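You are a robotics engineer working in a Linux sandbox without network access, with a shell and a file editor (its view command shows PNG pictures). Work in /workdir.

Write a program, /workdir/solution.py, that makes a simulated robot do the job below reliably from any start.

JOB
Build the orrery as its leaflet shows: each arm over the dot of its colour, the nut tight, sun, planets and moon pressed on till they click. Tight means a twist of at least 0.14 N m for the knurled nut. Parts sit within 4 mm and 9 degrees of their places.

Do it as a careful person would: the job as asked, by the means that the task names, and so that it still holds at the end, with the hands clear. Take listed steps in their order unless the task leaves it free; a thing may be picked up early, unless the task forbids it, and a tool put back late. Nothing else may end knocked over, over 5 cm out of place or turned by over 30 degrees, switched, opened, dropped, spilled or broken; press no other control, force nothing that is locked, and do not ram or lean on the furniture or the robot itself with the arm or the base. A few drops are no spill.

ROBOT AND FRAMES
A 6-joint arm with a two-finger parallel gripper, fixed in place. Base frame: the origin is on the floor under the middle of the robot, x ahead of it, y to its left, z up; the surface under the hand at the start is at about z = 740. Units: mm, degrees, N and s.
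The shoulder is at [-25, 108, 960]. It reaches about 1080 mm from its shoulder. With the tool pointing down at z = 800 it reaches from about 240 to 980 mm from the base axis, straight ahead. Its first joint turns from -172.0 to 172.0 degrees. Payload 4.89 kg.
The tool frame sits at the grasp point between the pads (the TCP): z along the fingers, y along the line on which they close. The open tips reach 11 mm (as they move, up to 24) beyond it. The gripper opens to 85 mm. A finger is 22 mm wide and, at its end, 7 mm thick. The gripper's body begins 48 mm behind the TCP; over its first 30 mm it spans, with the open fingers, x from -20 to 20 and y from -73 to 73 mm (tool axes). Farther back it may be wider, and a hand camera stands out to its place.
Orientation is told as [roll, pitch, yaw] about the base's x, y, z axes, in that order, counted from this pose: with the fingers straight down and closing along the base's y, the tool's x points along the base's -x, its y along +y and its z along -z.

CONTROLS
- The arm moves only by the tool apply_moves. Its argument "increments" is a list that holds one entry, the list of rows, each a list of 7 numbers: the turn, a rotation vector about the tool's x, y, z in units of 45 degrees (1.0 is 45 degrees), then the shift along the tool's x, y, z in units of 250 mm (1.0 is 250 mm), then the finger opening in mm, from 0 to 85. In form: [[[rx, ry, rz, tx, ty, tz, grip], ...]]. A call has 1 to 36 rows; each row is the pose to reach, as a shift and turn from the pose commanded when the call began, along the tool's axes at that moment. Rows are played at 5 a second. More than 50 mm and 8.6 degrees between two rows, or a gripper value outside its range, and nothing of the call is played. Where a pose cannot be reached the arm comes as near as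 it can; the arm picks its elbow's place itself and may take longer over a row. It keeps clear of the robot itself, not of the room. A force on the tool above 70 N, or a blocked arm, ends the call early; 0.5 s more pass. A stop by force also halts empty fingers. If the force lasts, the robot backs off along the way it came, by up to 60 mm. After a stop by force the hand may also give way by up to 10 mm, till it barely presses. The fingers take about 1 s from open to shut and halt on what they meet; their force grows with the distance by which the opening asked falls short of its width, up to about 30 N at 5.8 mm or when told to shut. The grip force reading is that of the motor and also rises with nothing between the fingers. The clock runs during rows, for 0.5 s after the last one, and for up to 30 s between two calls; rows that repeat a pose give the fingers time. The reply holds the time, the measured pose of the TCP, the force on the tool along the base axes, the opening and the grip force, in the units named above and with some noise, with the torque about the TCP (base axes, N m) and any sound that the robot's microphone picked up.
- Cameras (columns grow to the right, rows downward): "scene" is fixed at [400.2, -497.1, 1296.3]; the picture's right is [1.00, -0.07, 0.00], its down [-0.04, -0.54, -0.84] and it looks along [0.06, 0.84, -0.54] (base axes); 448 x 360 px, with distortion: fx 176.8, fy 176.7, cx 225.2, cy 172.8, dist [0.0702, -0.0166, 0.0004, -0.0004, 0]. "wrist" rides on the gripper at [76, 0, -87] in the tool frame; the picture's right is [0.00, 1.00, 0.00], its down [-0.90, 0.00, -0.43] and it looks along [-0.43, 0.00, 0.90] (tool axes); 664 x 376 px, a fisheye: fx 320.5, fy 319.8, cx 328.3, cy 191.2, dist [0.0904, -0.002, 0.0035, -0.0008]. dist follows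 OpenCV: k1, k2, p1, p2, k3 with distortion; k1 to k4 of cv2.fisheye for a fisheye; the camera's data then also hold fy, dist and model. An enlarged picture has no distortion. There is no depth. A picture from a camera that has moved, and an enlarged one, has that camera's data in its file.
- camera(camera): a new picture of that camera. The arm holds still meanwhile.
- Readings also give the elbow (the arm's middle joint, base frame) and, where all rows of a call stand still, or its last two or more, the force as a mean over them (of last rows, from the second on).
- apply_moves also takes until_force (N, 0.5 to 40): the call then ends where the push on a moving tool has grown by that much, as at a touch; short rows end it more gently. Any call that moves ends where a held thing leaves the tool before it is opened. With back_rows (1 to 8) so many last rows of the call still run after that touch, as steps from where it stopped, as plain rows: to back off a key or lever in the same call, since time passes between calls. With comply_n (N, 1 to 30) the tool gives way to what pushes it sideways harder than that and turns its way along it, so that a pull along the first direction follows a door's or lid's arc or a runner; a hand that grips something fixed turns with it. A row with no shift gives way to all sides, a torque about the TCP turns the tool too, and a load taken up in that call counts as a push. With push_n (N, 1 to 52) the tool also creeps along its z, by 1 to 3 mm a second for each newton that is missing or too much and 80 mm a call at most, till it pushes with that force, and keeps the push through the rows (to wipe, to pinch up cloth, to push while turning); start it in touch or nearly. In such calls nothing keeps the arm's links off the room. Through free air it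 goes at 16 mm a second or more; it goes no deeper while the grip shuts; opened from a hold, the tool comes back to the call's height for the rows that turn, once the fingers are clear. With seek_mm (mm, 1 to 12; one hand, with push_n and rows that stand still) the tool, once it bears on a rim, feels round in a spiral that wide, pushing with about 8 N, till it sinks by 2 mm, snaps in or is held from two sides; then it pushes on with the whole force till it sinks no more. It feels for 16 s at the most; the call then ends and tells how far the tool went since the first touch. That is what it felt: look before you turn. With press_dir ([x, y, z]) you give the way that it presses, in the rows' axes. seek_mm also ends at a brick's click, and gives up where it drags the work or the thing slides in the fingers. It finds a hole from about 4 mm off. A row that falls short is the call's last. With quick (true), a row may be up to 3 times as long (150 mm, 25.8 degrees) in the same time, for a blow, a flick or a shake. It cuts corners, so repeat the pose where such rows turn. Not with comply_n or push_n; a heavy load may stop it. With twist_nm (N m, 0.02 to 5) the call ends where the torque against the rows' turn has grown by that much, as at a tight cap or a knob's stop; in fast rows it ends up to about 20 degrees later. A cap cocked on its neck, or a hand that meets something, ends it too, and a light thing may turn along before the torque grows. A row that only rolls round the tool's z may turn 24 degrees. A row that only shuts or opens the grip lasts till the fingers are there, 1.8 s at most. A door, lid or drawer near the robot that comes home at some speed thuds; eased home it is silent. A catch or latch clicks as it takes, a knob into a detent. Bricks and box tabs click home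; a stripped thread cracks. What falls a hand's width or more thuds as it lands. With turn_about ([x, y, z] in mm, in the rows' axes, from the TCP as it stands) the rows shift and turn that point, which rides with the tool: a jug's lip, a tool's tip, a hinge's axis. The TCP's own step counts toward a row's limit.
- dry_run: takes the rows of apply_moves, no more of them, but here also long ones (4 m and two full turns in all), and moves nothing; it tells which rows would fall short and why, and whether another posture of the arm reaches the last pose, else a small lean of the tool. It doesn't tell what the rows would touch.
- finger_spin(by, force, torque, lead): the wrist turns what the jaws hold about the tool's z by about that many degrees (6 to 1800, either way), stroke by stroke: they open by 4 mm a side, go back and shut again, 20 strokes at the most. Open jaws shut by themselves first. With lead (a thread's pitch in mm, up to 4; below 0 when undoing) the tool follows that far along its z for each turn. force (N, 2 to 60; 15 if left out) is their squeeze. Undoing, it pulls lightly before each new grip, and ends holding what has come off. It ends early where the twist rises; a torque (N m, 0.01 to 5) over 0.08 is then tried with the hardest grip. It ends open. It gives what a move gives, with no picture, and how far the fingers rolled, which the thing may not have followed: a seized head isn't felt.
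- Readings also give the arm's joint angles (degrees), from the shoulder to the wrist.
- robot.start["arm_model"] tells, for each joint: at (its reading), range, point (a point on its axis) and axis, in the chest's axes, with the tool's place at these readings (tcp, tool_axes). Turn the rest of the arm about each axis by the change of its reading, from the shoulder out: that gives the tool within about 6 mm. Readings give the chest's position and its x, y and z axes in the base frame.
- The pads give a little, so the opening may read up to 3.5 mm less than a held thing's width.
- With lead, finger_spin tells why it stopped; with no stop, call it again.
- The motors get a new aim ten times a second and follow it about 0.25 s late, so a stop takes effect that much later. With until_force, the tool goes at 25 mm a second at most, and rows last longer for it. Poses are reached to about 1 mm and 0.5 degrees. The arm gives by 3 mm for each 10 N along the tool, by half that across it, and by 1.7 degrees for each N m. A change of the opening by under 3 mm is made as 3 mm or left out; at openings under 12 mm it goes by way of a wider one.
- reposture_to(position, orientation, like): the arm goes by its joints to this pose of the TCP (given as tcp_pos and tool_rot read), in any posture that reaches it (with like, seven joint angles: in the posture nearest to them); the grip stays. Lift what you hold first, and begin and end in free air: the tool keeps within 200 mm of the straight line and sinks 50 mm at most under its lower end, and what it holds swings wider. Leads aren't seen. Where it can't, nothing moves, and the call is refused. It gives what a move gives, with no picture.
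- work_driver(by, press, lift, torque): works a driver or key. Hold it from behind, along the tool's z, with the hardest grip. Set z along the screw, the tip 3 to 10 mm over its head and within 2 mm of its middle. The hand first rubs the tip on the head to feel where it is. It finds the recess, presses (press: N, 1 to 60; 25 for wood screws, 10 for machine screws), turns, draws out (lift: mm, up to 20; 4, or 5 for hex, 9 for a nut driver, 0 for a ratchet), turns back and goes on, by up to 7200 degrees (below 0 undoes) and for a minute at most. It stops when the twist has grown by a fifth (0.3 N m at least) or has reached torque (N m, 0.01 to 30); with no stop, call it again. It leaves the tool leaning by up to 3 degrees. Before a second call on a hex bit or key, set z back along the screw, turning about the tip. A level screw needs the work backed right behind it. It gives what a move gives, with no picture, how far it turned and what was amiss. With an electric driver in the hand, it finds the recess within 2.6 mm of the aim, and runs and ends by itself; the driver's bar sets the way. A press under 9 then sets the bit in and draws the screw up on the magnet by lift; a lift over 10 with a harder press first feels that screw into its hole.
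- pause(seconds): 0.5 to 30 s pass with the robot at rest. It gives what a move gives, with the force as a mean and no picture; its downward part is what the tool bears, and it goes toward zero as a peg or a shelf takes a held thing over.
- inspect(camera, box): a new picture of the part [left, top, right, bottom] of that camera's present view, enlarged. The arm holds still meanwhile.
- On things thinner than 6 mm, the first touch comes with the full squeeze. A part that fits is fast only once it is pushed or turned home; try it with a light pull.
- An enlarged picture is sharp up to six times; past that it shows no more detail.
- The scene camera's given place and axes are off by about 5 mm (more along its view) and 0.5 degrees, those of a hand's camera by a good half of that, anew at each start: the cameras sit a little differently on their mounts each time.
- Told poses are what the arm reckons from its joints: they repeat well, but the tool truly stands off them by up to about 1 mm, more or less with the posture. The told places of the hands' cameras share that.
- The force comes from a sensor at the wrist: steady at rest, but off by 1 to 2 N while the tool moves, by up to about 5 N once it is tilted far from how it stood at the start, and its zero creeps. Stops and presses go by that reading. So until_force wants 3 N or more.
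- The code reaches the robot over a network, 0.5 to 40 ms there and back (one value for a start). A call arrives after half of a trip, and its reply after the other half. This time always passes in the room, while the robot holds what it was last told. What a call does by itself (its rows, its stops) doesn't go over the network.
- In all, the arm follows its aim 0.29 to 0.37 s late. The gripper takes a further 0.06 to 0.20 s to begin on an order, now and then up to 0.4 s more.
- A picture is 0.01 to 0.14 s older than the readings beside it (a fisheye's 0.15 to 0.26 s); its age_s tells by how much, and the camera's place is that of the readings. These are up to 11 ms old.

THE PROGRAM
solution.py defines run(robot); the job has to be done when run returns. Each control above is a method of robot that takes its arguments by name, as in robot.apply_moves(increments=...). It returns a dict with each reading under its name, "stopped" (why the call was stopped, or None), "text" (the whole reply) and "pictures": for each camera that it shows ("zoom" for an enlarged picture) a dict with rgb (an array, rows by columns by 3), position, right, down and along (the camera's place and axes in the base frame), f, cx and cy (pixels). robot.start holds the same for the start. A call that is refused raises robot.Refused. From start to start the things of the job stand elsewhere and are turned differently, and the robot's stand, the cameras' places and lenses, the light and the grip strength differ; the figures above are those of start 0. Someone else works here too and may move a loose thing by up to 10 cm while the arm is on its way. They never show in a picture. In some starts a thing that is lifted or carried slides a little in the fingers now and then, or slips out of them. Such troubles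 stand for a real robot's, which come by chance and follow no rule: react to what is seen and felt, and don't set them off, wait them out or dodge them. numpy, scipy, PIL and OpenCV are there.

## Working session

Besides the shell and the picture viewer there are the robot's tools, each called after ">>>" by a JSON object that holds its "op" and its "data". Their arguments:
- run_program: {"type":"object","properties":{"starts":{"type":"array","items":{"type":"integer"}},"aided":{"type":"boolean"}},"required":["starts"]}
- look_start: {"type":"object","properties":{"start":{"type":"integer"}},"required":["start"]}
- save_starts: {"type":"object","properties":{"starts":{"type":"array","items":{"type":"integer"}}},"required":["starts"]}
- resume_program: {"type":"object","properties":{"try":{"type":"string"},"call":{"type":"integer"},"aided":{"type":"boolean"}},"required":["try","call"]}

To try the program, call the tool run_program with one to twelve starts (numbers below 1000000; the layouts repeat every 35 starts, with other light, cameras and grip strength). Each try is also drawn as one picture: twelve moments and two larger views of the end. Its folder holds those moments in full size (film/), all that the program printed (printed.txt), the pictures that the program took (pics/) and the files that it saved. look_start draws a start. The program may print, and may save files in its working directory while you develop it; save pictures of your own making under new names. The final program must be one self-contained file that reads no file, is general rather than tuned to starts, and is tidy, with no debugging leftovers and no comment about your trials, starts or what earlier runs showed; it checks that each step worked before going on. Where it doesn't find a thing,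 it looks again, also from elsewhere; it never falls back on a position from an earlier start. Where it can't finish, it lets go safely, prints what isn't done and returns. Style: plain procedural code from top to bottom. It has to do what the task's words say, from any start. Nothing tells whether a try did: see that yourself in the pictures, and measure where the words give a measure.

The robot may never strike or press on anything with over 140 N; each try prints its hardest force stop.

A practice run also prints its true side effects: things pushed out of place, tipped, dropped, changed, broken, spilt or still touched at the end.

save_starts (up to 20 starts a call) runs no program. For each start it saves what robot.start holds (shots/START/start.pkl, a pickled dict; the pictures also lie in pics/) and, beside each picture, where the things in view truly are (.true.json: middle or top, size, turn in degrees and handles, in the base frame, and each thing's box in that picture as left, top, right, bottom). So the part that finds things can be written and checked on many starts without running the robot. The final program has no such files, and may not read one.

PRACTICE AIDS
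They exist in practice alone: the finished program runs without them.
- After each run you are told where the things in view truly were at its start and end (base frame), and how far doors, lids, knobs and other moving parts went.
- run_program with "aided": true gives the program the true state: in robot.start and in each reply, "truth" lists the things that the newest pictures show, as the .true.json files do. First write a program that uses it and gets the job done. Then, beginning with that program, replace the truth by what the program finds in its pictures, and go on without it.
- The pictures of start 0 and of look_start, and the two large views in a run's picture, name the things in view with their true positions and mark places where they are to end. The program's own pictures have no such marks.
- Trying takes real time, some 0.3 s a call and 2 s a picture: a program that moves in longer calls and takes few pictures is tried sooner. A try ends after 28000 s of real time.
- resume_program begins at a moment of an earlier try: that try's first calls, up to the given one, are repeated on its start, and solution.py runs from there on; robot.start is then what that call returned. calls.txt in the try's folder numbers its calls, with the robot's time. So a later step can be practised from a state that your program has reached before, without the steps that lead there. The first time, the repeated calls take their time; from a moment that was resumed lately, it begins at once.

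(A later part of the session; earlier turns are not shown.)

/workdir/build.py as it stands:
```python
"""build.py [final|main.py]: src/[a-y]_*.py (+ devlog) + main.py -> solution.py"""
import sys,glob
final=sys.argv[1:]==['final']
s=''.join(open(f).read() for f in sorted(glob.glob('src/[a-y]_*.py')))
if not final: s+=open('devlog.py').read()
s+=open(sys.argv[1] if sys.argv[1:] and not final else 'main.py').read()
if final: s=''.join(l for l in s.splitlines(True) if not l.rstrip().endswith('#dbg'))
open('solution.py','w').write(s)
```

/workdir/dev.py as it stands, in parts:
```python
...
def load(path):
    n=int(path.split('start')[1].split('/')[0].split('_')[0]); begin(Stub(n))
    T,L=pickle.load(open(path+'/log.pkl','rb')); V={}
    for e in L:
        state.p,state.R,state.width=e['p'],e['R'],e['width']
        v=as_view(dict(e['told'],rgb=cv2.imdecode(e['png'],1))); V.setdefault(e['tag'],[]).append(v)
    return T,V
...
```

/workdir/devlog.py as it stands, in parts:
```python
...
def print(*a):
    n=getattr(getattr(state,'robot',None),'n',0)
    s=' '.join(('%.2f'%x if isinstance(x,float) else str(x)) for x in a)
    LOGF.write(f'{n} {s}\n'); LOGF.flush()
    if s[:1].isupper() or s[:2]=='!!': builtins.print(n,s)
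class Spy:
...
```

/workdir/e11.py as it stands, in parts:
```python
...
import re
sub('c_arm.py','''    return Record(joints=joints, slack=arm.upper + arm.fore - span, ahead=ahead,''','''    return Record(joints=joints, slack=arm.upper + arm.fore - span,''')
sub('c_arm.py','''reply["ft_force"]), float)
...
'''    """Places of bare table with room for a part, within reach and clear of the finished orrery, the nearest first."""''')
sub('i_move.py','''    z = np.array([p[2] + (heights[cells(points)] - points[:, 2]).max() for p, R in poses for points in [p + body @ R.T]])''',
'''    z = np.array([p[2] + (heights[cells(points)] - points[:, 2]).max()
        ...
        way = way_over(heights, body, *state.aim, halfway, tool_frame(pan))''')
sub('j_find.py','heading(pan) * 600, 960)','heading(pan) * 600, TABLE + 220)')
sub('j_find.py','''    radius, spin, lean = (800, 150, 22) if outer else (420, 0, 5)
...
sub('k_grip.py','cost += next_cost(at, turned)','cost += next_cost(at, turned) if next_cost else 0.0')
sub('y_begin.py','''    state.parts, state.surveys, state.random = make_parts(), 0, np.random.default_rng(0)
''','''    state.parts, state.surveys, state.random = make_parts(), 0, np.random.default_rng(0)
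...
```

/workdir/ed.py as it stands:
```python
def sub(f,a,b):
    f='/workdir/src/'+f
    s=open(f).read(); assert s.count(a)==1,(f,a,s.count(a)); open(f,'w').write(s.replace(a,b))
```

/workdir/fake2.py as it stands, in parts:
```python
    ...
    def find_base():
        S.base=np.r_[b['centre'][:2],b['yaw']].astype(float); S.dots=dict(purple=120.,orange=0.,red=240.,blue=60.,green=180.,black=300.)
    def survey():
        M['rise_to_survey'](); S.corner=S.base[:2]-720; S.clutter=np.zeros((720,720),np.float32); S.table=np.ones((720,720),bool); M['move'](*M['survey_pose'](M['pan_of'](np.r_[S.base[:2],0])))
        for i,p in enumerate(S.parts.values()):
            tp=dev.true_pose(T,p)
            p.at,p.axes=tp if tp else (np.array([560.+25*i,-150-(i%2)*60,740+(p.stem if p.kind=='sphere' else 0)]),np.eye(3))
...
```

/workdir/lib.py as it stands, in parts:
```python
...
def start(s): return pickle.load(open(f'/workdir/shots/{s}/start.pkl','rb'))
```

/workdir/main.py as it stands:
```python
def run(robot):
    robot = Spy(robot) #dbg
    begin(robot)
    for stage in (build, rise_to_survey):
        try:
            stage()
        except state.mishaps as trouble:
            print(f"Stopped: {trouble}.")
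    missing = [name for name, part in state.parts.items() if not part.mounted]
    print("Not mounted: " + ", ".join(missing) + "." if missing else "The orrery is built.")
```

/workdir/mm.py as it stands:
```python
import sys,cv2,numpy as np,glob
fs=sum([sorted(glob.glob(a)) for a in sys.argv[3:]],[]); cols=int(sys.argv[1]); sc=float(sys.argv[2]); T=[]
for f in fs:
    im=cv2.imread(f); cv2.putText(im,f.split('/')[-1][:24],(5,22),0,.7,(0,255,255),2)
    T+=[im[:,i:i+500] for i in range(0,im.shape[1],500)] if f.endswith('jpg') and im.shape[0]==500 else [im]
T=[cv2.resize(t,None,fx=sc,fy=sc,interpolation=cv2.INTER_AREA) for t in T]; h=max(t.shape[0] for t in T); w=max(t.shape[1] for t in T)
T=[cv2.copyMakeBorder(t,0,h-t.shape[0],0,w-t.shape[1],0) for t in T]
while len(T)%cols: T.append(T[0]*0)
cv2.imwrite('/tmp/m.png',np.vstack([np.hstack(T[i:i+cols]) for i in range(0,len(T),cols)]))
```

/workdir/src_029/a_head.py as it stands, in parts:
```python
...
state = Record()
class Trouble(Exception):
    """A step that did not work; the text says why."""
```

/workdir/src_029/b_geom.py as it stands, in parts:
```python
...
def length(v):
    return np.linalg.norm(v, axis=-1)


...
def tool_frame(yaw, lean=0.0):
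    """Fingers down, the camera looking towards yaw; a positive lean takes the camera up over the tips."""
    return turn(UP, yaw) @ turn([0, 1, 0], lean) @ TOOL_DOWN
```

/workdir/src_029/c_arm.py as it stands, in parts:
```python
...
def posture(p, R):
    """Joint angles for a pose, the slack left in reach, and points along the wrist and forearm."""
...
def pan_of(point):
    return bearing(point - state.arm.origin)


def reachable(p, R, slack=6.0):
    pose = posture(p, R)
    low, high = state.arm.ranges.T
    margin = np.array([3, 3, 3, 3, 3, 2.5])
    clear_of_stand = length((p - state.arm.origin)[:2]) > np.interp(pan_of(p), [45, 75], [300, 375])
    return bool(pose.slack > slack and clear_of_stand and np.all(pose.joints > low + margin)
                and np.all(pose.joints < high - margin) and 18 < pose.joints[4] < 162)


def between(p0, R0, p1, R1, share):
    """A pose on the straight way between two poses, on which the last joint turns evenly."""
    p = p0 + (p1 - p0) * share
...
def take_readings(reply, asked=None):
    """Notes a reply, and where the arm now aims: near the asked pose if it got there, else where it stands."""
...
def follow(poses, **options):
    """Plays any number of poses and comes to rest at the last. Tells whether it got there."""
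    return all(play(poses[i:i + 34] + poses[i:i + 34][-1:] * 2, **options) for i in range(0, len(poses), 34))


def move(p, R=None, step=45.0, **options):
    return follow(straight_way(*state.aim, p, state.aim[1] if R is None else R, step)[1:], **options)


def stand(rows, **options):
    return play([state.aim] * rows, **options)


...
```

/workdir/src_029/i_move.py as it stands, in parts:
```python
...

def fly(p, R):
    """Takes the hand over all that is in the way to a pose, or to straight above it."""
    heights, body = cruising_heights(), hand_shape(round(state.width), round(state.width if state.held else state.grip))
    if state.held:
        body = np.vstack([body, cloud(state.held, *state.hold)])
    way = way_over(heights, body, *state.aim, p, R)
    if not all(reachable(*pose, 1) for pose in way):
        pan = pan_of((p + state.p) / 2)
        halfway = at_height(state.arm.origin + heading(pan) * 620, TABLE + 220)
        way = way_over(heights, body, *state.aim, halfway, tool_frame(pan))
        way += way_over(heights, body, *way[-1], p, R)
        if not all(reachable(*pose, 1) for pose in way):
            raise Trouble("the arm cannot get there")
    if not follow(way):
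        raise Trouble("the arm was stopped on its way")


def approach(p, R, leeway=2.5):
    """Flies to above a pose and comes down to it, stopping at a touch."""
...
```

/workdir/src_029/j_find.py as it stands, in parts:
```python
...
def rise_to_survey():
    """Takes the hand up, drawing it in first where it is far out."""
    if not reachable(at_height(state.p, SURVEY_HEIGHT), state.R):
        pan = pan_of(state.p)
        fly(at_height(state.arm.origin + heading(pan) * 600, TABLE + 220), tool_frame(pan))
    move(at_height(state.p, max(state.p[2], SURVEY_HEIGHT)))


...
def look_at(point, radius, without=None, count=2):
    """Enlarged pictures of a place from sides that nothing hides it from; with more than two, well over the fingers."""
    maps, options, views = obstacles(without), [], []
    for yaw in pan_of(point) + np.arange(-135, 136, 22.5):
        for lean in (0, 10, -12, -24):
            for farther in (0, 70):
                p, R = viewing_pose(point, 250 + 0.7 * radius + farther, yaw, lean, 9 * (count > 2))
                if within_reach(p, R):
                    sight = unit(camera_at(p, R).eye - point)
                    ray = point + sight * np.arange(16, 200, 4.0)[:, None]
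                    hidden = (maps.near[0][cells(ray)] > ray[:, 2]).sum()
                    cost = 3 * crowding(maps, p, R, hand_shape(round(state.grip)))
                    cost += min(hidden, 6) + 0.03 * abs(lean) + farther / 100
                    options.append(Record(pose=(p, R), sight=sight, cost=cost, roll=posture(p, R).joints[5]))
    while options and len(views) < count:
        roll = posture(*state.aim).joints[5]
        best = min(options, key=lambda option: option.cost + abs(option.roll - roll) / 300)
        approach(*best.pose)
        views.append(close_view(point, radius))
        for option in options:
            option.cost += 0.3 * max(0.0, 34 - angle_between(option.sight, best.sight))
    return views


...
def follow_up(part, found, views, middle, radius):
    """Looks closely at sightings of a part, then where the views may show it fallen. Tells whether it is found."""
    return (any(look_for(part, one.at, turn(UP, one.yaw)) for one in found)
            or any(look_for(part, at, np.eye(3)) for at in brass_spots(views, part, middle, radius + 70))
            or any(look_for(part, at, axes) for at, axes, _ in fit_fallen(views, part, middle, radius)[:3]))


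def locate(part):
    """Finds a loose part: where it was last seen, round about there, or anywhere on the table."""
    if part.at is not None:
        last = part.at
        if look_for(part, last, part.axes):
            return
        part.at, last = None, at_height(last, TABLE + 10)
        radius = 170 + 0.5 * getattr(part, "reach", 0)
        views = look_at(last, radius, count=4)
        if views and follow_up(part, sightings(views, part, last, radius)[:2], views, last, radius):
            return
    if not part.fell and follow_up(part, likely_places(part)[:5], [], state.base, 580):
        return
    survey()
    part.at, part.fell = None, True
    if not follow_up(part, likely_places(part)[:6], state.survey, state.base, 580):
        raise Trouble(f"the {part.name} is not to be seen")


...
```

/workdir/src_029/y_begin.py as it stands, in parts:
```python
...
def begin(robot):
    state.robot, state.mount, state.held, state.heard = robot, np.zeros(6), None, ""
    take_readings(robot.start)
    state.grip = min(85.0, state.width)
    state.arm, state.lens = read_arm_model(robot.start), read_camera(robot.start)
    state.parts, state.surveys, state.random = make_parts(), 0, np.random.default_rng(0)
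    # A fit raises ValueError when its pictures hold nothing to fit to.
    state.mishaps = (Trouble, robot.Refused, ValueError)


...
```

```bash
cd /workdir && sed -n 374,386p runs/029_start29/calls.txt; python - <<'EOF'
import json,glob,numpy as np
for f in sorted(glob.glob('runs/029_start19/pics/*.json'))[26:110]:
    if 'true' in f: continue
    j=json.load(open(f))
    p=np.array(j['position']); a=np.array(j['along']); t=p+a*(745-p[2])/a[2]
    print(f.split('/')[-1][:-5],t[:2].round().astype(int),end=' | ')
EOF
cat > solution.py <<'EOF'
def run(robot):
    print(robot.start.get('stopped'), robot.start['text'])
EOF
```

```text
374 922.6 s apply_moves
375 924.1 s apply_moves
376 924.1 s inspect
377 927.3 s apply_moves
378 928.5 s apply_moves
379 928.5 s inspect
380 935.3 s apply_moves
381 936.8 s apply_moves
382 936.8 s inspect
383 941.5 s apply_moves
384 941.6 s inspect
385 944.5 s apply_moves
386 944.5 s inspect
050_wrist [505 634] | 051_zoom [505 634] | 055_zoom [1002   83] | 058_zoom [997  68] | 073_zoom [717  36] | 075_zoom [704  37] | 085_zoom [729  -2] | 091_zoom [716  18] | 093_zoom [723  36] | 097_zoom [886 233] | 100_zoom [883 214] | 103_zoom [1014  244] | 105_zoom [1011  257] | 118_zoom [607 145] | 121_zoom [597 142] | 130_zoom [605 113] | 135_zoom [601 126] | 138_zoom [614 137] | 141_zoom [837 399] | 144_zoom [844 396] | 157_zoom [727 536] | 159_zoom [723 530] | 168_zoom [738 533] | 173_zoom [732 533] | 175_zoom [724 544] | 178_zoom [798  -5] | 180_zoom [787  -7] | 188_zoom [764   8] | 194_zoom [764  11] | 196_zoom [777  12] | 198_zoom [876 297] | 200_zoom [875 302] | 212_zoom [543 177] | 215_zoom [546 172] | 223_zoom [551 177] | 228_zoom [551 176] | 230_zoom [541 182] | 232_zoom [698  95] | 234_zoom [706  97] | 247_zoom [712 108] | 249_zoom [716 101]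 | 257_zoom [702  93] | 262_zoom [705  95] | 264_zoom [718  97] | 266_zoom [1121  -89] | 268_zoom [1122  -84] | 270_zoom [1195 -132] | 272_zoom [1202  -59] | 275_zoom [1197 -130] | 277_zoom [1203  -59] | 279_zoom [1013 -118] | 281_zoom [1009  -92] | 283_zoom [1004 -134] | 285_zoom [1007 -138] | 287_zoom [1120  -87] | 289_zoom [1120  -85] | 291_zoom [1119 -114] | 295_zoom [1131  -77] | 297_zoom [ 995 -114] | 300_zoom [ 990 -128] | 302_zoom [910  53] | 304_zoom [909  65] | 306_zoom [907  64] | 308_zoom [908  53] | 314_zoom [906  63] | 316_zoom [909  55] | 320_zoom [908  54] | 322_zoom [909  63] | 327_zoom [749 477] | 329_zoom [750 476] | 331_zoom [911  57] | 333_zoom [904  50] | 345_zoom [851 -55] | 347_zoom [843 -46] | 356_zoom [852 -56] | 361_zoom [851 -54] | 363_zoom [843 -46] | 366_zoom [795 408] | 370_zoom [796 409] | 377_zoom [826 299] | 378_zoom [826 299] | 385_zoom [588 395] | 387_zoom [587 396] | 394_zoom [684 286] | 
```

```bash
cd /workdir && cat > align.py <<'EOF'
import sys,glob
d=sys.argv[1]; lo,hi=map(int,sys.argv[2:4])
pics=[f for f in sorted(glob.glob(d+'/pics/*.png')) if '/000_' not in f]
i=0; on=False
for l in open(d+'/calls.txt'):
    w=l.split(); tag=''
    if w[-1] in('inspect','camera'):
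        tag=pics[i].split('/')[-1]; i+=1; k=int(tag[:3]); on=lo<=k<=hi
    if on: print(l.strip(),tag)
EOF
python align.py runs/029_start29 377 388; python align.py runs/029_start19 304 327
```

```text
331 817.5 s inspect 377_zoom.png
332 820.4 s apply_moves 
333 820.5 s inspect 379_zoom.png
334 825.5 s apply_moves 
335 828.6 s apply_moves 
336 836.0 s apply_moves 
337 837.2 s apply_moves 
338 837.2 s inspect 384_zoom.png
339 840.4 s apply_moves 
340 841.9 s apply_moves 
341 841.9 s inspect 388_zoom.png
342 845.0 s apply_moves 
343 846.3 s apply_moves 
264 629.5 s inspect 304_zoom.png
265 633.0 s apply_moves 
266 633.0 s inspect 306_zoom.png
267 636.5 s apply_moves 
268 636.5 s inspect 308_zoom.png
269 644.2 s apply_moves 
270 648.9 s apply_moves 
271 652.8 s apply_moves 
272 654.4 s apply_moves 
273 654.4 s inspect 314_zoom.png
274 658.1 s apply_moves 
275 658.1 s inspect 316_zoom.png
276 661.9 s apply_moves 
277 666.6 s apply_moves 
278 669.2 s apply_moves 
279 669.2 s inspect 320_zoom.png
280 672.8 s apply_moves 
281 672.8 s inspect 322_zoom.png
282 679.4 s apply_moves 
283 685.4 s apply_moves 
284 691.0 s apply_moves 
285 691.0 s inspect 327_zoom.png
286 694.6 s apply_moves 
```

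>>> {"op": "resume_program", "data": {"try": "029_start29", "call": 335}}

```text
start 29: the program ran to its end; ended at 829 s after 0 calls; force stops 0; side effects: none; picture: runs/034_start29/film.png
truly, at the start (base frame, mm): orrery base middle [686.0, 240.0, 812.0], turned -45.0 degrees; gear wheel middle [614.0, 115.0, 745.0], turned -128.0 degrees; purple arm middle [505.0, 355.0, 786.0], turned 142.0 degrees; orange arm middle [521.0, 497.0, 780.0], turned -136.0 degrees; red arm middle [334.0, 381.0, 774.0], turned 34.0 degrees; blue arm middle [424.0, 179.0, 768.0], turned -84.0 degrees; green arm middle [675.0, 489.0, 762.0], turned -122.0 degrees; black arm middle [751.0, 366.0, 756.0], turned 50.0 degrees; purple planet middle [890.0, 171.0, 767.0], turned 171.0 degrees; orange planet middle [800.0, -30.0, 753.0], turned -49.0 degrees; red planet middle [802.0, 188.0, 759.0], turned 161.0 degrees; blue planet middle [731.0, 1.0, 749.0], turned 174.0 degrees; white moon middle [592.0, 62.0, 746.0], turned -88.0 degrees; green planet middle [798.0, 282.0, 748.0], turned -117.0 degrees; black planet middle [881.0, 255.0, 746.0], turned 120.0 degrees; knurled nut middle [549.0, 192.0, 746.0], turned -74.0 degrees
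truly, at the end (base frame, mm): orrery base middle [686.0, 240.0, 812.0], turned -45.0 degrees; gear wheel middle [614.0, 115.0, 745.0], turned -128.0 degrees; purple arm middle [505.0, 355.0, 786.0], turned 142.0 degrees; orange arm middle [521.0, 497.0, 780.0], turned -136.0 degrees; red arm middle [380.0, 376.0, 774.0], turned 54.0 degrees; blue arm middle [424.0, 179.0, 768.0], turned -84.0 degrees; green arm middle [675.0, 489.0, 762.0], turned -122.0 degrees; black arm middle [575.0, 468.0, 756.0], turned 71.0 degrees; purple planet middle [914.0, 84.0, 755.0], turned 171.0 degrees; orange planet middle [662.0, 59.0, 759.0], turned -130.0 degrees; yellow sun middle [519.0, 144.0, 762.0], turned -12.0 degrees; orrery leaflet middle [990.0, 364.0, 873.0], turned -48.0 degrees; planet board middle [804.0, 114.0, 749.0], turned -32.0 degrees
stopped in row 7: the force on the tool changed by as much as was asked; the commanded pose now lies on the row's line, as far along as the tool got time_s: 828.6
tcp_pos: [852.8, 484.7, 948.7]
tool_rot: [0.0, -24.2, 5.0]
ft_force: [0.6, 0.5, 0.1]
wrist_torque: [-0.08, 0.12, -0.02]
grip_width: 38.9
gripper_force: 0.1
joint angles: [25.3, 56.0, 0.0, 43.8, 122.7, 98.2, 18.6]
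elbow: [376.2, 157.0, 1198.1]
joints allow a turn about the tool's z of: [150.0, -190.0]
chest position: [0.1, -0.1, 960.0]
chest axes: [[1.0, 0.0, 0.0], [0.0, 1.0, 0.0], [0.0, 0.0, 1.0]]
stopped in row 7: the force on the tool changed by as much as was asked; the commanded pose now lies on the row's line, as far along as the tool got
```

>>> {"op": "resume_program", "data": {"try": "029_start19", "call": 270}}

```text
start 19: the program ran to its end; ended at 649 s after 0 calls; force stops 0; side effects: orr board is still touched; picture: runs/035_start19/film.png
truly, at the start (base frame, mm): orrery base middle [699.0, 282.0, 812.0], turned -45.0 degrees; gear wheel middle [795.0, 408.0, 745.0], turned 8.0 degrees; purple arm middle [588.0, 395.0, 786.0], turned 45.0 degrees; orange arm middle [457.0, 428.0, 780.0], turned 56.0 degrees; red arm middle [663.0, 572.0, 774.0], turned 76.0 degrees; blue arm middle [559.0, 436.0, 768.0], turned 41.0 degrees; green arm middle [579.0, 227.0, 762.0], turned -28.0 degrees; black arm middle [750.0, 474.0, 756.0], turned -141.0 degrees; purple planet middle [860.0, 226.0, 755.0], turned -159.0 degrees; orange planet middle [1000.0, 249.0, 753.0], turned -56.0 degrees; red planet middle [833.0, 397.0, 747.0], turned 24.0 degrees; white moon middle [872.0, 292.0, 746.0], turned 154.0 degrees; green planet middle [696.0, 93.0, 748.0], turned 56.0 degrees; knurled nut middle [649.0, 82.0, 746.0], turned -137.0 degrees; yellow sun middle [985.0, 81.0, 756.0], turned -68.0 degrees; green candle middle [382.0, 523.0, 795.0], turned -45.0 degrees
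truly, at the end (base frame, mm): orrery base middle [699.0, 282.0, 812.0], turned -45.0 degrees; gear wheel middle [795.0, 408.0, 745.0], turned 8.0 degrees; purple arm middle [588.0, 395.0, 786.0], turned 45.0 degrees; orange arm middle [457.0, 428.0, 780.0], turned 56.0 degrees; red arm middle [663.0, 572.0, 774.0], turned 76.0 degrees; blue arm middle [559.0, 436.0, 768.0], turned 41.0 degrees; green arm middle [579.0, 227.0, 762.0], turned -28.0 degrees; black arm middle [750.0, 474.0, 756.0], turned -141.0 degrees; orange planet middle [602.0, 139.0, 759.0], turned 5.0 degrees; blue planet middle [771.0, 19.0, 755.0], turned -36.0 degrees; green planet middle [712.0, 103.0, 754.0], turned -44.0 degrees; black planet middle [905.0, 55.0, 752.0], turned -135.0 degrees; knurled nut middle [649.0, 82.0, 746.0], turned -137.0 degrees; yellow sun middle [710.0, 31.0, 762.0], turned 29.0 degrees; planet board middle [890.0, 126.0, 749.0], turned -45.0 degrees; big black valve middle [943.0, 16.0, 801.0], turned -65.0 degrees
stopped in row 12: the force on the tool changed by as much as was asked; the commanded pose now lies on the row's line, as far along as the tool got time_s: 648.9
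tcp_pos: [898.9, 63.7, 777.9]
tool_rot: [0.3, 34.1, 124.8]
ft_force: [-1.3, -0.9, 2.2]
wrist_torque: [0.14, -0.12, 0.15]
grip_width: 25.2
gripper_force: 0.2
joint angles: [3.1, 58.7, 0.0, 68.2, 146.2, 118.7, -126.6]
elbow: [422.0, 27.1, 1180.8]
joints allow a turn about the tool's z of: [300.0, -40.0]
chest position: [0.1, 0.0, 959.9]
chest axes: [[1.0, 0.0, 0.0], [0.0, 1.0, 0.0], [0.0, 0.0, 1.0]]
stopped in row 12: the force on the tool changed by as much as was asked; the commanded pose now lies on the row's line, as far along as the tool got
```

```bash
cd /workdir && python mm.py 3 0.5 runs/029_start29/pics/{055,365,377}_zoom.png runs/029_start19/pics/{304,306,331}_zoom.png
```

```text
(no output)
```

View /tmp/m.png

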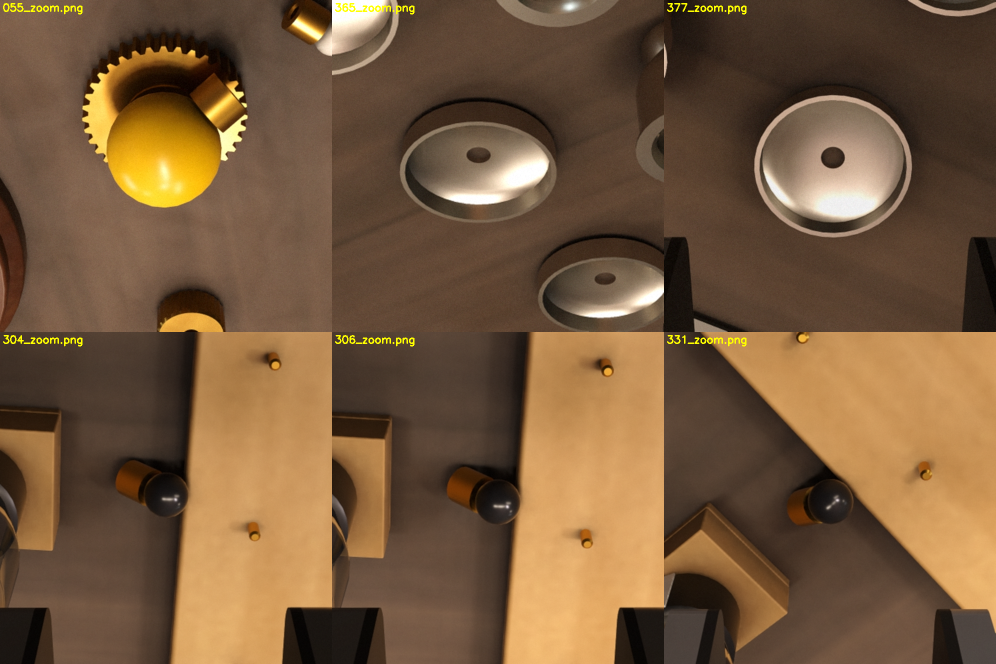

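```bash
cd /workdir && cat > e12.py <<'EOF'
from ed import sub
sub('c_arm.py','''def reachable(p, R, slack=6.0):
    pose = posture(p, R)
    low, high = state.arm.ranges.T
    margin = np.array([3, 3, 3, 3, 3, 2.5])
    clear_of_stand = length((p - state.arm.origin)[:2]) > np.interp(pan_of(p), [45, 75], [300, 375])
    return bool(pose.slack > slack and clear_of_stand and np.all(pose.joints > low + margin)
                and np.all(pose.joints < high - margin) and 18 < pose.joints[4] < 162)
''','''def reachable(p, R, slack=6.0):
    """Whether the arm takes a pose with this much to spare, both in reach and before it meets itself or its stand."""
    pose = posture(p, R)
    pan, lift, bend, pitch, side, _ = pose.joints
    low, high = state.arm.ranges.T
    margin = np.array([3, 3, 3, 3, 3, 2.5])
    room_to_fold = min(157.5 - bend, 250 - pitch, lift - np.interp(pan, [20, 30], [-30, -18]))
    clear_of_stand = length((p - state.arm.origin)[:2]) > np.interp(pan_of(p), [45, 75], [300, 375])
    return bool(min(pose.slack, 1.5 * room_to_fold) > slack and clear_of_stand and 18 < side < 162
                and np.all(pose.joints > low + margin) and np.all(pose.joints < high - margin))
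''')
sub('i_move.py','''def fly(p, R):
''','''def back_out():
    """Takes the hand out of a tight place, back along the later half of the flight that ended there."""
    back, state.flight = state.flight[len(state.flight) // 2:][::-1], []
    if back and length((back[0][0] - state.p)[:2]) < 40 and move(*back[0], until_force=5):
        follow(back)


def fly(p, R):
''')
sub('i_move.py','''        if not all(reachable(*pose, 1) for pose in way):
            raise Trouble("the arm cannot get there")
    if not follow(way):
        raise Trouble("the arm was stopped on its way")
''','''        if not all(reachable(*pose, 1) for pose in way):
            if not all(reachable(*pose, 1) for pose in way[:8]):
                back_out()
            raise Trouble("the arm cannot get there")
    if not follow(way):
        back_out()
        raise Trouble("the arm was stopped on its way")
    state.flight = way
''')
sub('j_find.py','''                    cost += min(hidden, 6) + 0.03 * abs(lean) + farther / 100
''','''                    cost += min(hidden, 6) + 0.03 * abs(lean) + farther / 100
                    cost += 30 * sum(length(p - place) < 60 for place in state.barred)
''')
sub('j_find.py','''        approach(*best.pose)
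''','''        state.barred.append(best.pose[0])
        approach(*best.pose)
        state.barred.pop()
''')
sub('j_find.py','''    if not part.fell and follow_up(''','''    if part.kind == "sphere" and not part.fell and follow_up(''')
sub('y_begin.py','''    take_readings(robot.start)
''','''    state.flight, state.barred = [], []
    take_readings(robot.start)
''')
EOF
python e12.py && python build.py && cat dev.py | head -60; cat > t_self3.py <<'EOF'
import pickle,numpy as np
M={}; exec(open('solution.py').read(),M); S=M['state']
np.set_printoptions(precision=0,suppress=True,linewidth=200)
for n in (23,2):
    arm,out=pickle.load(open(f'runs/033_start{n}/self.pkl','rb')); S.arm=arm
    print([ (M['reachable'](*way[k],1),M['reachable'](*way[k-1],1)) for way,k,why,t in out if 'body' in why])
from lib import *
M['begin'](type('R',(),dict(start=start(23),Refused=Exception)))
for outer in (False,True):
    for pan in (-120,-40,0,20,40,60,70,80,90,120):
        p,R=M['survey_pose'](pan,outer); print(outer,pan,M['posture'](p,R).joints,M['reachable'](p,R,1),M['reachable'](p,R))
EOF
python t_self3.py
```

```text
import glob,pickle,numpy as np,cv2,sys,time
np.set_printoptions(precision=2,suppress=True,linewidth=200)
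from lib import *
for f in sorted(glob.glob('/workdir/src/[a-y]_*.py')): exec(compile(open(f).read(),f,'exec'))
def note(*a): pass
class Stub:
    Refused=KeyError
    def __init__(s,n): s.start=start(n%35)
def load(path):
    n=int(path.split('start')[1].split('/')[0].split('_')[0]); begin(Stub(n))
    T,L=pickle.load(open(path+'/log.pkl','rb')); V={}
    for e in L:
        state.p,state.R,state.width=e['p'],e['R'],e['width']
        v=as_view(dict(e['told'],rgb=cv2.imdecode(e['png'],1))); V.setdefault(e['tag'],[]).append(v)
    return T,V
def sheet(ims,cols,out='/tmp/m.png',sc=1.0):
    ims=[cv2.resize(np.ascontiguousarray(i if i.ndim==3 else np.dstack([i]*3)).astype(np.uint8),None,fx=sc,fy=sc,interpolation=cv2.INTER_AREA) for i in ims]
    h=max(i.shape[0] for i in ims);w=max(i.shape[1] for i in ims)
    ims=[cv2.copyMakeBorder(i,0,h-i.shape[0],0,w-i.shape[1],0) for i in ims]
    while len(ims)%cols: ims.append(ims[0]*0)
    cv2.imwrite(out,np.vstack([np.hstack(ims[i:i+cols]) for i in range(0,len(ims),cols)])[:,:,::-1])
def dots(im,uv,col=(0,255,255),r=1):
    for u in np.reshape(uv,(-1,2)):
        if np.all(np.abs(u)<5000): cv2.circle(im,(int(round(u[0]*16)),int(round(u[1]*16))),int(r*16),col,-1,cv2.LINE_AA,4)
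    return im
TN={'gear':'gear wheel','nut':'knurled nut','sun':'yellow sun','moon':'white moon'}
def true_pose(T,part):
    t=T.get(TN.get(part.name,part.name))
    if t is None: return None
    c=np.array(t['centre'],float)
    if part.kind=='sphere':
        a=heading(t['yaw']+90)*np.sin(np.radians(t['tilt']))-UP*np.cos(np.radians(t['tilt']))
        return c-a*4.7,swing(UP,-a) if t['tilt']>0 else np.eye(3)
    if part.kind=='arm': c=c-heading(t['yaw'])*(t['size'][0]/2-13)
    return at_height(c,t['foot_top_z'][0]),turn(UP,t['yaw'])
def wood_of(v,b):
    uv=project(v,np.vstack([circle(at_height(b,TABLE),r)[:,:3] for r in (110,140,170,200)]))
    return np.median(sample(log_colours(v),uv)[shown(v,uv)],0)
import json
def pic(path):
    d=json.load(open(path[:-4]+'.json')); d['rgb']=cv2.imread(path)[:,:,::-1].copy()
    for k in ('position','right','down','along'): d[k]=np.array(d[k],float)
    v=as_view(d); v.fingers=np.zeros(d['rgb'].shape[:2],np.uint8); return v
import re
def restore(run,last=False):
    n=int(run.split('start')[1]); begin(Stub(n))
    ck=sorted(glob.glob(run+'/ck*.pkl'),key=lambda f:int(re.findall(r'ck(\d+)',f)[0]))[-1 if last else 0]
    vars(state).update(pickle.load(open(ck,'rb'))); fresh=make_parts()
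    for k,p in state.parts.items(): fresh[k].at,fresh[k].axes,fresh[k].mounted=p.at,p.axes,p.mounted
    state.parts=fresh; return n
def pic_calls(run):
    fs=sorted([f for f in glob.glob(run+'/pics/*.png') if '/000_' not in f],key=lambda f:int(f.split('/')[-1].split('_')[0]))
    cs=[int(l.split()[0]) for l in open(run+'/calls.txt') if l.split() and l.split()[-1] in ('inspect','camera')]
    return list(zip(cs,fs))
def views_before(run,call,k=2):
    return [pic(f) for c,f in pic_calls(run) if c<=call][-k:] if 0 else [pic(f) for f in [f for c,f in pic_calls(run) if c<=call][-k:]]
def poses_of(run):
    P={}
    with open(run+'/poses.pkl','rb') as f:
        while True:
[(False, False), (False, False), (False, False), (False, False), (False, True), (False, False), (False, True), (False, True), (False, False)]
[(False, False), (False, False), (False, False), (False, True), (False, False), (False, False), (False, False), (False, False), (False, False), (False, False)]
False -120 [-135.   -0.   93.   88.   91.  -15.] True True
False -40 [-55.  -0.  93.  88.  91. -15.] True True
False 0 [-15.  -0.  93.  88.  91. -15.] True True
False 20 [  5.  -0.  93.  88.  91. -15.] True True
False 40 [ 25.  -0.  93.  88.  91. -15.] True True
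False 60 [ 45.  -0.  93.  88.  91. -15.] True True
False 70 [ 55.  -0.  93.  88.  91. -15.] True True
False 80 [ 65.  -0.  93.  88.  91. -15.] True True
False 90 [ 75.  -0.  93.  88.  91. -15.] True True
False 120 [105.  -0.  93.  88.  91. -15.] True True
True -120 [-126.   28.   69.  117.   99. -157.] True True
True -40 [ -46.   28.   69.  117.   99. -157.] True True
True 0 [  -6.   28.   69.  117.   99. -157.] True True
True 20 [  14.   28.   69.  117.   99. -157.] True True
True 40 [  34.   28.   69.  117.   99. -157.] True True
True 60 [  54.   28.   69.  117.   99. -157.] True True
True 70 [  64.   28.   69.  117.   99. -157.] True True
True 80 [  74.   28.   69.  117.   99. -157.] True True
True 90 [  84.   28.   69.  117.   99. -157.] True True
True 120 [ 114.   28.   69.  117.   99. -157.] True True
```

```bash
cd /workdir && (timeout 560 python fake2.py 0 1 3 5 7 9 11 13 15 17 23 31 32 2>&1 | grep -v "^[0-9]* The orrery is built" > /tmp/fa.txt &) ; timeout 560 python fake2.py 4 6 8 10 12 14 16 18 21 26 29 33 34 2>&1 | grep -v "^[0-9]* The orrery is built"; sleep 20; cat /tmp/fa.txt
cat > m_back.py <<'EOF'
def run(robot):
    global reachable
    robot = Spy(robot)
    begin(robot)
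    find_base(); survey()
    strict = reachable
    for keep_loose in (True, False):
        reachable = lambda p, R, slack=6: posture(p, R).slack > slack
        state.grip = 28
        try:
            approach(np.array([461.3, 173.4, 800.0]), tool_frame(-148.6, 46.6))
        except Trouble as t:
            print('In:', t, state.p)
        print('At', state.p)
        if not keep_loose: reachable = strict
        for k in range(3):
            try:
                look_at(np.array([619.0, 155, 750]), 50, count=1)
                print('Out', state.p)
                break
            except Trouble as t:
                print('Out:', t, state.p)
        rise_to_survey()
EOF
python build.py m_back.py
```

```text
== 4 sim 610 pics 88 real 19
== 6 sim 632 pics 92 real 27
== 8 sim 535 pics 81 real 17
== 10 sim 500 pics 74 real 17
== 12 sim 664 pics 94 real 25
== 14 sim 627 pics 88 real 18
== 16 sim 605 pics 86 real 19
== 18 sim 612 pics 88 real 18
== 21 sim 598 pics 85 real 18
== 26 sim 613 pics 86 real 19
== 29 sim 641 pics 92 real 24
== 33 sim 629 pics 90 real 23
== 34 sim 626 pics 92 real 24
```

>>> {"op": "run_program", "data": {"starts": [23], "aided": true}}

```text
start 23: the program crashed; ended at 86 s after 53 calls; force stops 0; side effects: none; picture: runs/036_start23/film.png
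truly, at the start (base frame, mm): orrery base middle [650.0, 276.0, 812.0], turned -45.0 degrees; gear wheel middle [523.0, 113.0, 745.0], turned 1.0 degrees; purple arm middle [442.0, 245.0, 786.0], turned 162.0 degrees; orange arm middle [430.0, 500.0, 780.0], turned 30.0 degrees; red arm middle [503.0, 630.0, 774.0], turned 175.0 degrees; blue arm middle [557.0, 359.0, 768.0], turned 52.0 degrees; green arm middle [625.0, 454.0, 762.0], turned -50.0 degrees; black arm middle [787.0, 225.0, 756.0], turned -138.0 degrees; purple planet middle [654.0, 79.0, 755.0], turned -20.0 degrees; orange planet middle [894.0, 241.0, 753.0], turned -144.0 degrees; red planet middle [541.0, 152.0, 747.0], turned -98.0 degrees; blue planet middle [619.0, 155.0, 749.0], turned 21.0 degrees; green planet middle [761.0, 364.0, 748.0], turned -152.0 degrees; black planet middle [815.0, 345.0, 746.0], turned -91.0 degrees; knurled nut middle [736.0, 158.0, 746.0], turned 19.0 degrees; yellow sun middle [793.0, 131.0, 767.0], turned 43.0 degrees
truly, at the end (base frame, mm): orrery base middle [650.0, 276.0, 812.0], turned -45.0 degrees; gear wheel middle [523.0, 113.0, 745.0], turned 1.0 degrees; purple arm middle [442.0, 245.0, 786.0], turned 162.0 degrees; orange arm middle [430.0, 500.0, 780.0], turned 30.0 degrees; red arm middle [503.0, 630.0, 774.0], turned 175.0 degrees; blue arm middle [557.0, 359.0, 768.0], turned 52.0 degrees; green arm middle [625.0, 454.0, 762.0], turned -50.0 degrees; black arm middle [787.0, 225.0, 756.0], turned -138.0 degrees; purple planet middle [654.0, 79.0, 755.0], turned -20.0 degrees; orange planet middle [894.0, 241.0, 753.0], turned -144.0 degrees; red planet middle [541.0, 152.0, 747.0], turned -98.0 degrees; blue planet middle [619.0, 155.0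, 749.0], turned 21.0 degrees; white moon middle [697.0, 125.0, 746.0], turned 63.0 degrees; green planet middle [761.0, 364.0, 748.0], turned -152.0 degrees; black planet middle [815.0, 345.0, 746.0], turned -91.0 degrees; knurled nut middle [736.0, 158.0, 746.0], turned 19.0 degrees
47 At [460.6 173.4 799.8]
48 !! out of reach [461.4, 173.6, 861.8]
49 !! out of reach [461.6, 173.6, 861.8]
49 Out: the arm was stopped on its way [461.6 173.6 861.8]
50 !! out of reach [461.9, 173.5, 862.7]
50 Out: the arm was stopped on its way [461.9 173.5 862.7]
51 !! out of reach [461.9, 173.6, 862.8]
51 Out: the arm was stopped on its way [461.9 173.6 862.8]
52 !! out of reach [461.9, 173.5, 862.8]
53 !! out of reach [461.9, 173.5, 862.8]
53 In: the arm was stopped on its way [461.9 173.5 862.8]
53 At [461.9 173.5 862.8]
53 Out: the arm cannot get there [461.9 173.5 862.8]
53 Out: the arm cannot get there [461.9 173.5 862.8]
53 Out: the arm cannot get there [461.9 173.5 862.8]
Traceback (most recent call last):
  File "solution.py", line 2266, in run
    rise_to_survey()
    ~~~~~~~~~~~~~~^^
  File "solution.py", line 1361, in rise_to_survey
    fly(at_height(state.arm.origin + heading(pan) * 600, TABLE + 220), tool_frame(pan))
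    ~~~^^^^^^^^^^^^^^^^^^^^^^^^^^^^^^^^^^^^^^^^^^^^^^^^^^^^^^^^^^^^^^^^^^^^^^^^^^^^^^^^
  File "solution.py", line 1319, in fly
    raise Trouble("the arm cannot get there")
<run_path>.Trouble: the arm cannot get there
```

```bash
cd /workdir && cat /tmp/fa.txt; python - <<'EOF'
from ed import sub
sub('i_move.py','''    if back and length((back[0][0] - state.p)[:2]) < 40 and move(*back[0], until_force=5):
        follow(back)
''','''    if back and length((back[0][0] - state.p)[:2]) < 40:
        for pose in back:
            move(*pose, until_force=5)
            if state.reply["stopped"]:
                break
''')
EOF
python build.py m_back.py
```

```text
== 0 sim 617 pics 92 real 29
== 1 sim 623 pics 90 real 18
== 3 sim 656 pics 92 real 19
== 5 sim 654 pics 91 real 31
== 7 sim 686 pics 94 real 28
== 9 sim 638 pics 90 real 20
== 11 sim 622 pics 92 real 19
== 13 sim 633 pics 91 real 19
== 15 sim 554 pics 82 real 18
== 17 sim 685 pics 95 real 24
== 23 sim 636 pics 90 real 28
== 31 sim 620 pics 88 real 18
== 32 sim 642 pics 92 real 20
```

>>> {"op": "run_program", "data": {"starts": [23], "aided": true}}

```text
start 23: the program ran to its end; ended at 119 s after 65 calls; force stops 0; side effects: none; picture: runs/037_start23/film.png
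truly, at the start (base frame, mm): orrery base middle [650.0, 276.0, 812.0], turned -45.0 degrees; gear wheel middle [523.0, 113.0, 745.0], turned 1.0 degrees; purple arm middle [442.0, 245.0, 786.0], turned 162.0 degrees; orange arm middle [430.0, 500.0, 780.0], turned 30.0 degrees; red arm middle [503.0, 630.0, 774.0], turned 175.0 degrees; blue arm middle [557.0, 359.0, 768.0], turned 52.0 degrees; green arm middle [625.0, 454.0, 762.0], turned -50.0 degrees; black arm middle [787.0, 225.0, 756.0], turned -138.0 degrees; purple planet middle [654.0, 79.0, 755.0], turned -20.0 degrees; orange planet middle [894.0, 241.0, 753.0], turned -144.0 degrees; red planet middle [541.0, 152.0, 747.0], turned -98.0 degrees; blue planet middle [619.0, 155.0, 749.0], turned 21.0 degrees; green planet middle [761.0, 364.0, 748.0], turned -152.0 degrees; black planet middle [815.0, 345.0, 746.0], turned -91.0 degrees; knurled nut middle [736.0, 158.0, 746.0], turned 19.0 degrees; yellow sun middle [793.0, 131.0, 767.0], turned 43.0 degrees
truly, at the end (base frame, mm): orrery base middle [650.0, 276.0, 812.0], turned -45.0 degrees; gear wheel middle [523.0, 113.0, 745.0], turned 1.0 degrees; purple arm middle [442.0, 245.0, 786.0], turned 162.0 degrees; orange arm middle [430.0, 500.0, 780.0], turned 30.0 degrees; red arm middle [503.0, 630.0, 774.0], turned 175.0 degrees; blue arm middle [557.0, 359.0, 768.0], turned 52.0 degrees; green arm middle [625.0, 454.0, 762.0], turned -50.0 degrees; black arm middle [787.0, 225.0, 756.0], turned -138.0 degrees; purple planet middle [654.0, 79.0, 755.0], turned -20.0 degrees; orange planet middle [894.0, 241.0, 753.0], turned -144.0 degrees; red planet middle [541.0, 152.0, 747.0], turned -98.0 degrees; blue planet middle [619.0, 155.0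, 749.0], turned 21.0 degrees; white moon middle [697.0, 125.0, 746.0], turned 63.0 degrees; green planet middle [761.0, 364.0, 748.0], turned -152.0 degrees; black planet middle [815.0, 345.0, 746.0], turned -91.0 degrees; knurled nut middle [736.0, 158.0, 746.0], turned 19.0 degrees
47 At [461.4 173.5 800.1]
50 Out [521.3 210.8 885.4]
53 At [461.1 173.5 799.6]
62 Out: the arm cannot get there [488.3 189.5 878.3]
64 Out [509.6 125.5 885.4]
```

```bash
cd /workdir && python build.py final && python lint.py && cp solution.py /tmp/final_038.py && cp -r src src_038
```

```text
unused top ['run'] dups []
dial_outline unused ['view'] undefined [] shadows []
attrs never read {'blur'}
2188 lines; >120: 0 >130: 0
   ? 2138 print(f"Setting down: {trouble}.")
   ? 2153 print(f"{part.name.capitalize()}: {trouble}.")
   ? 2186 print(f"Stopped: {trouble}.")
   ? 2188 print("Not mounted: " + ", ".join(missing) + "." if missing else "The orrery is built.")
```

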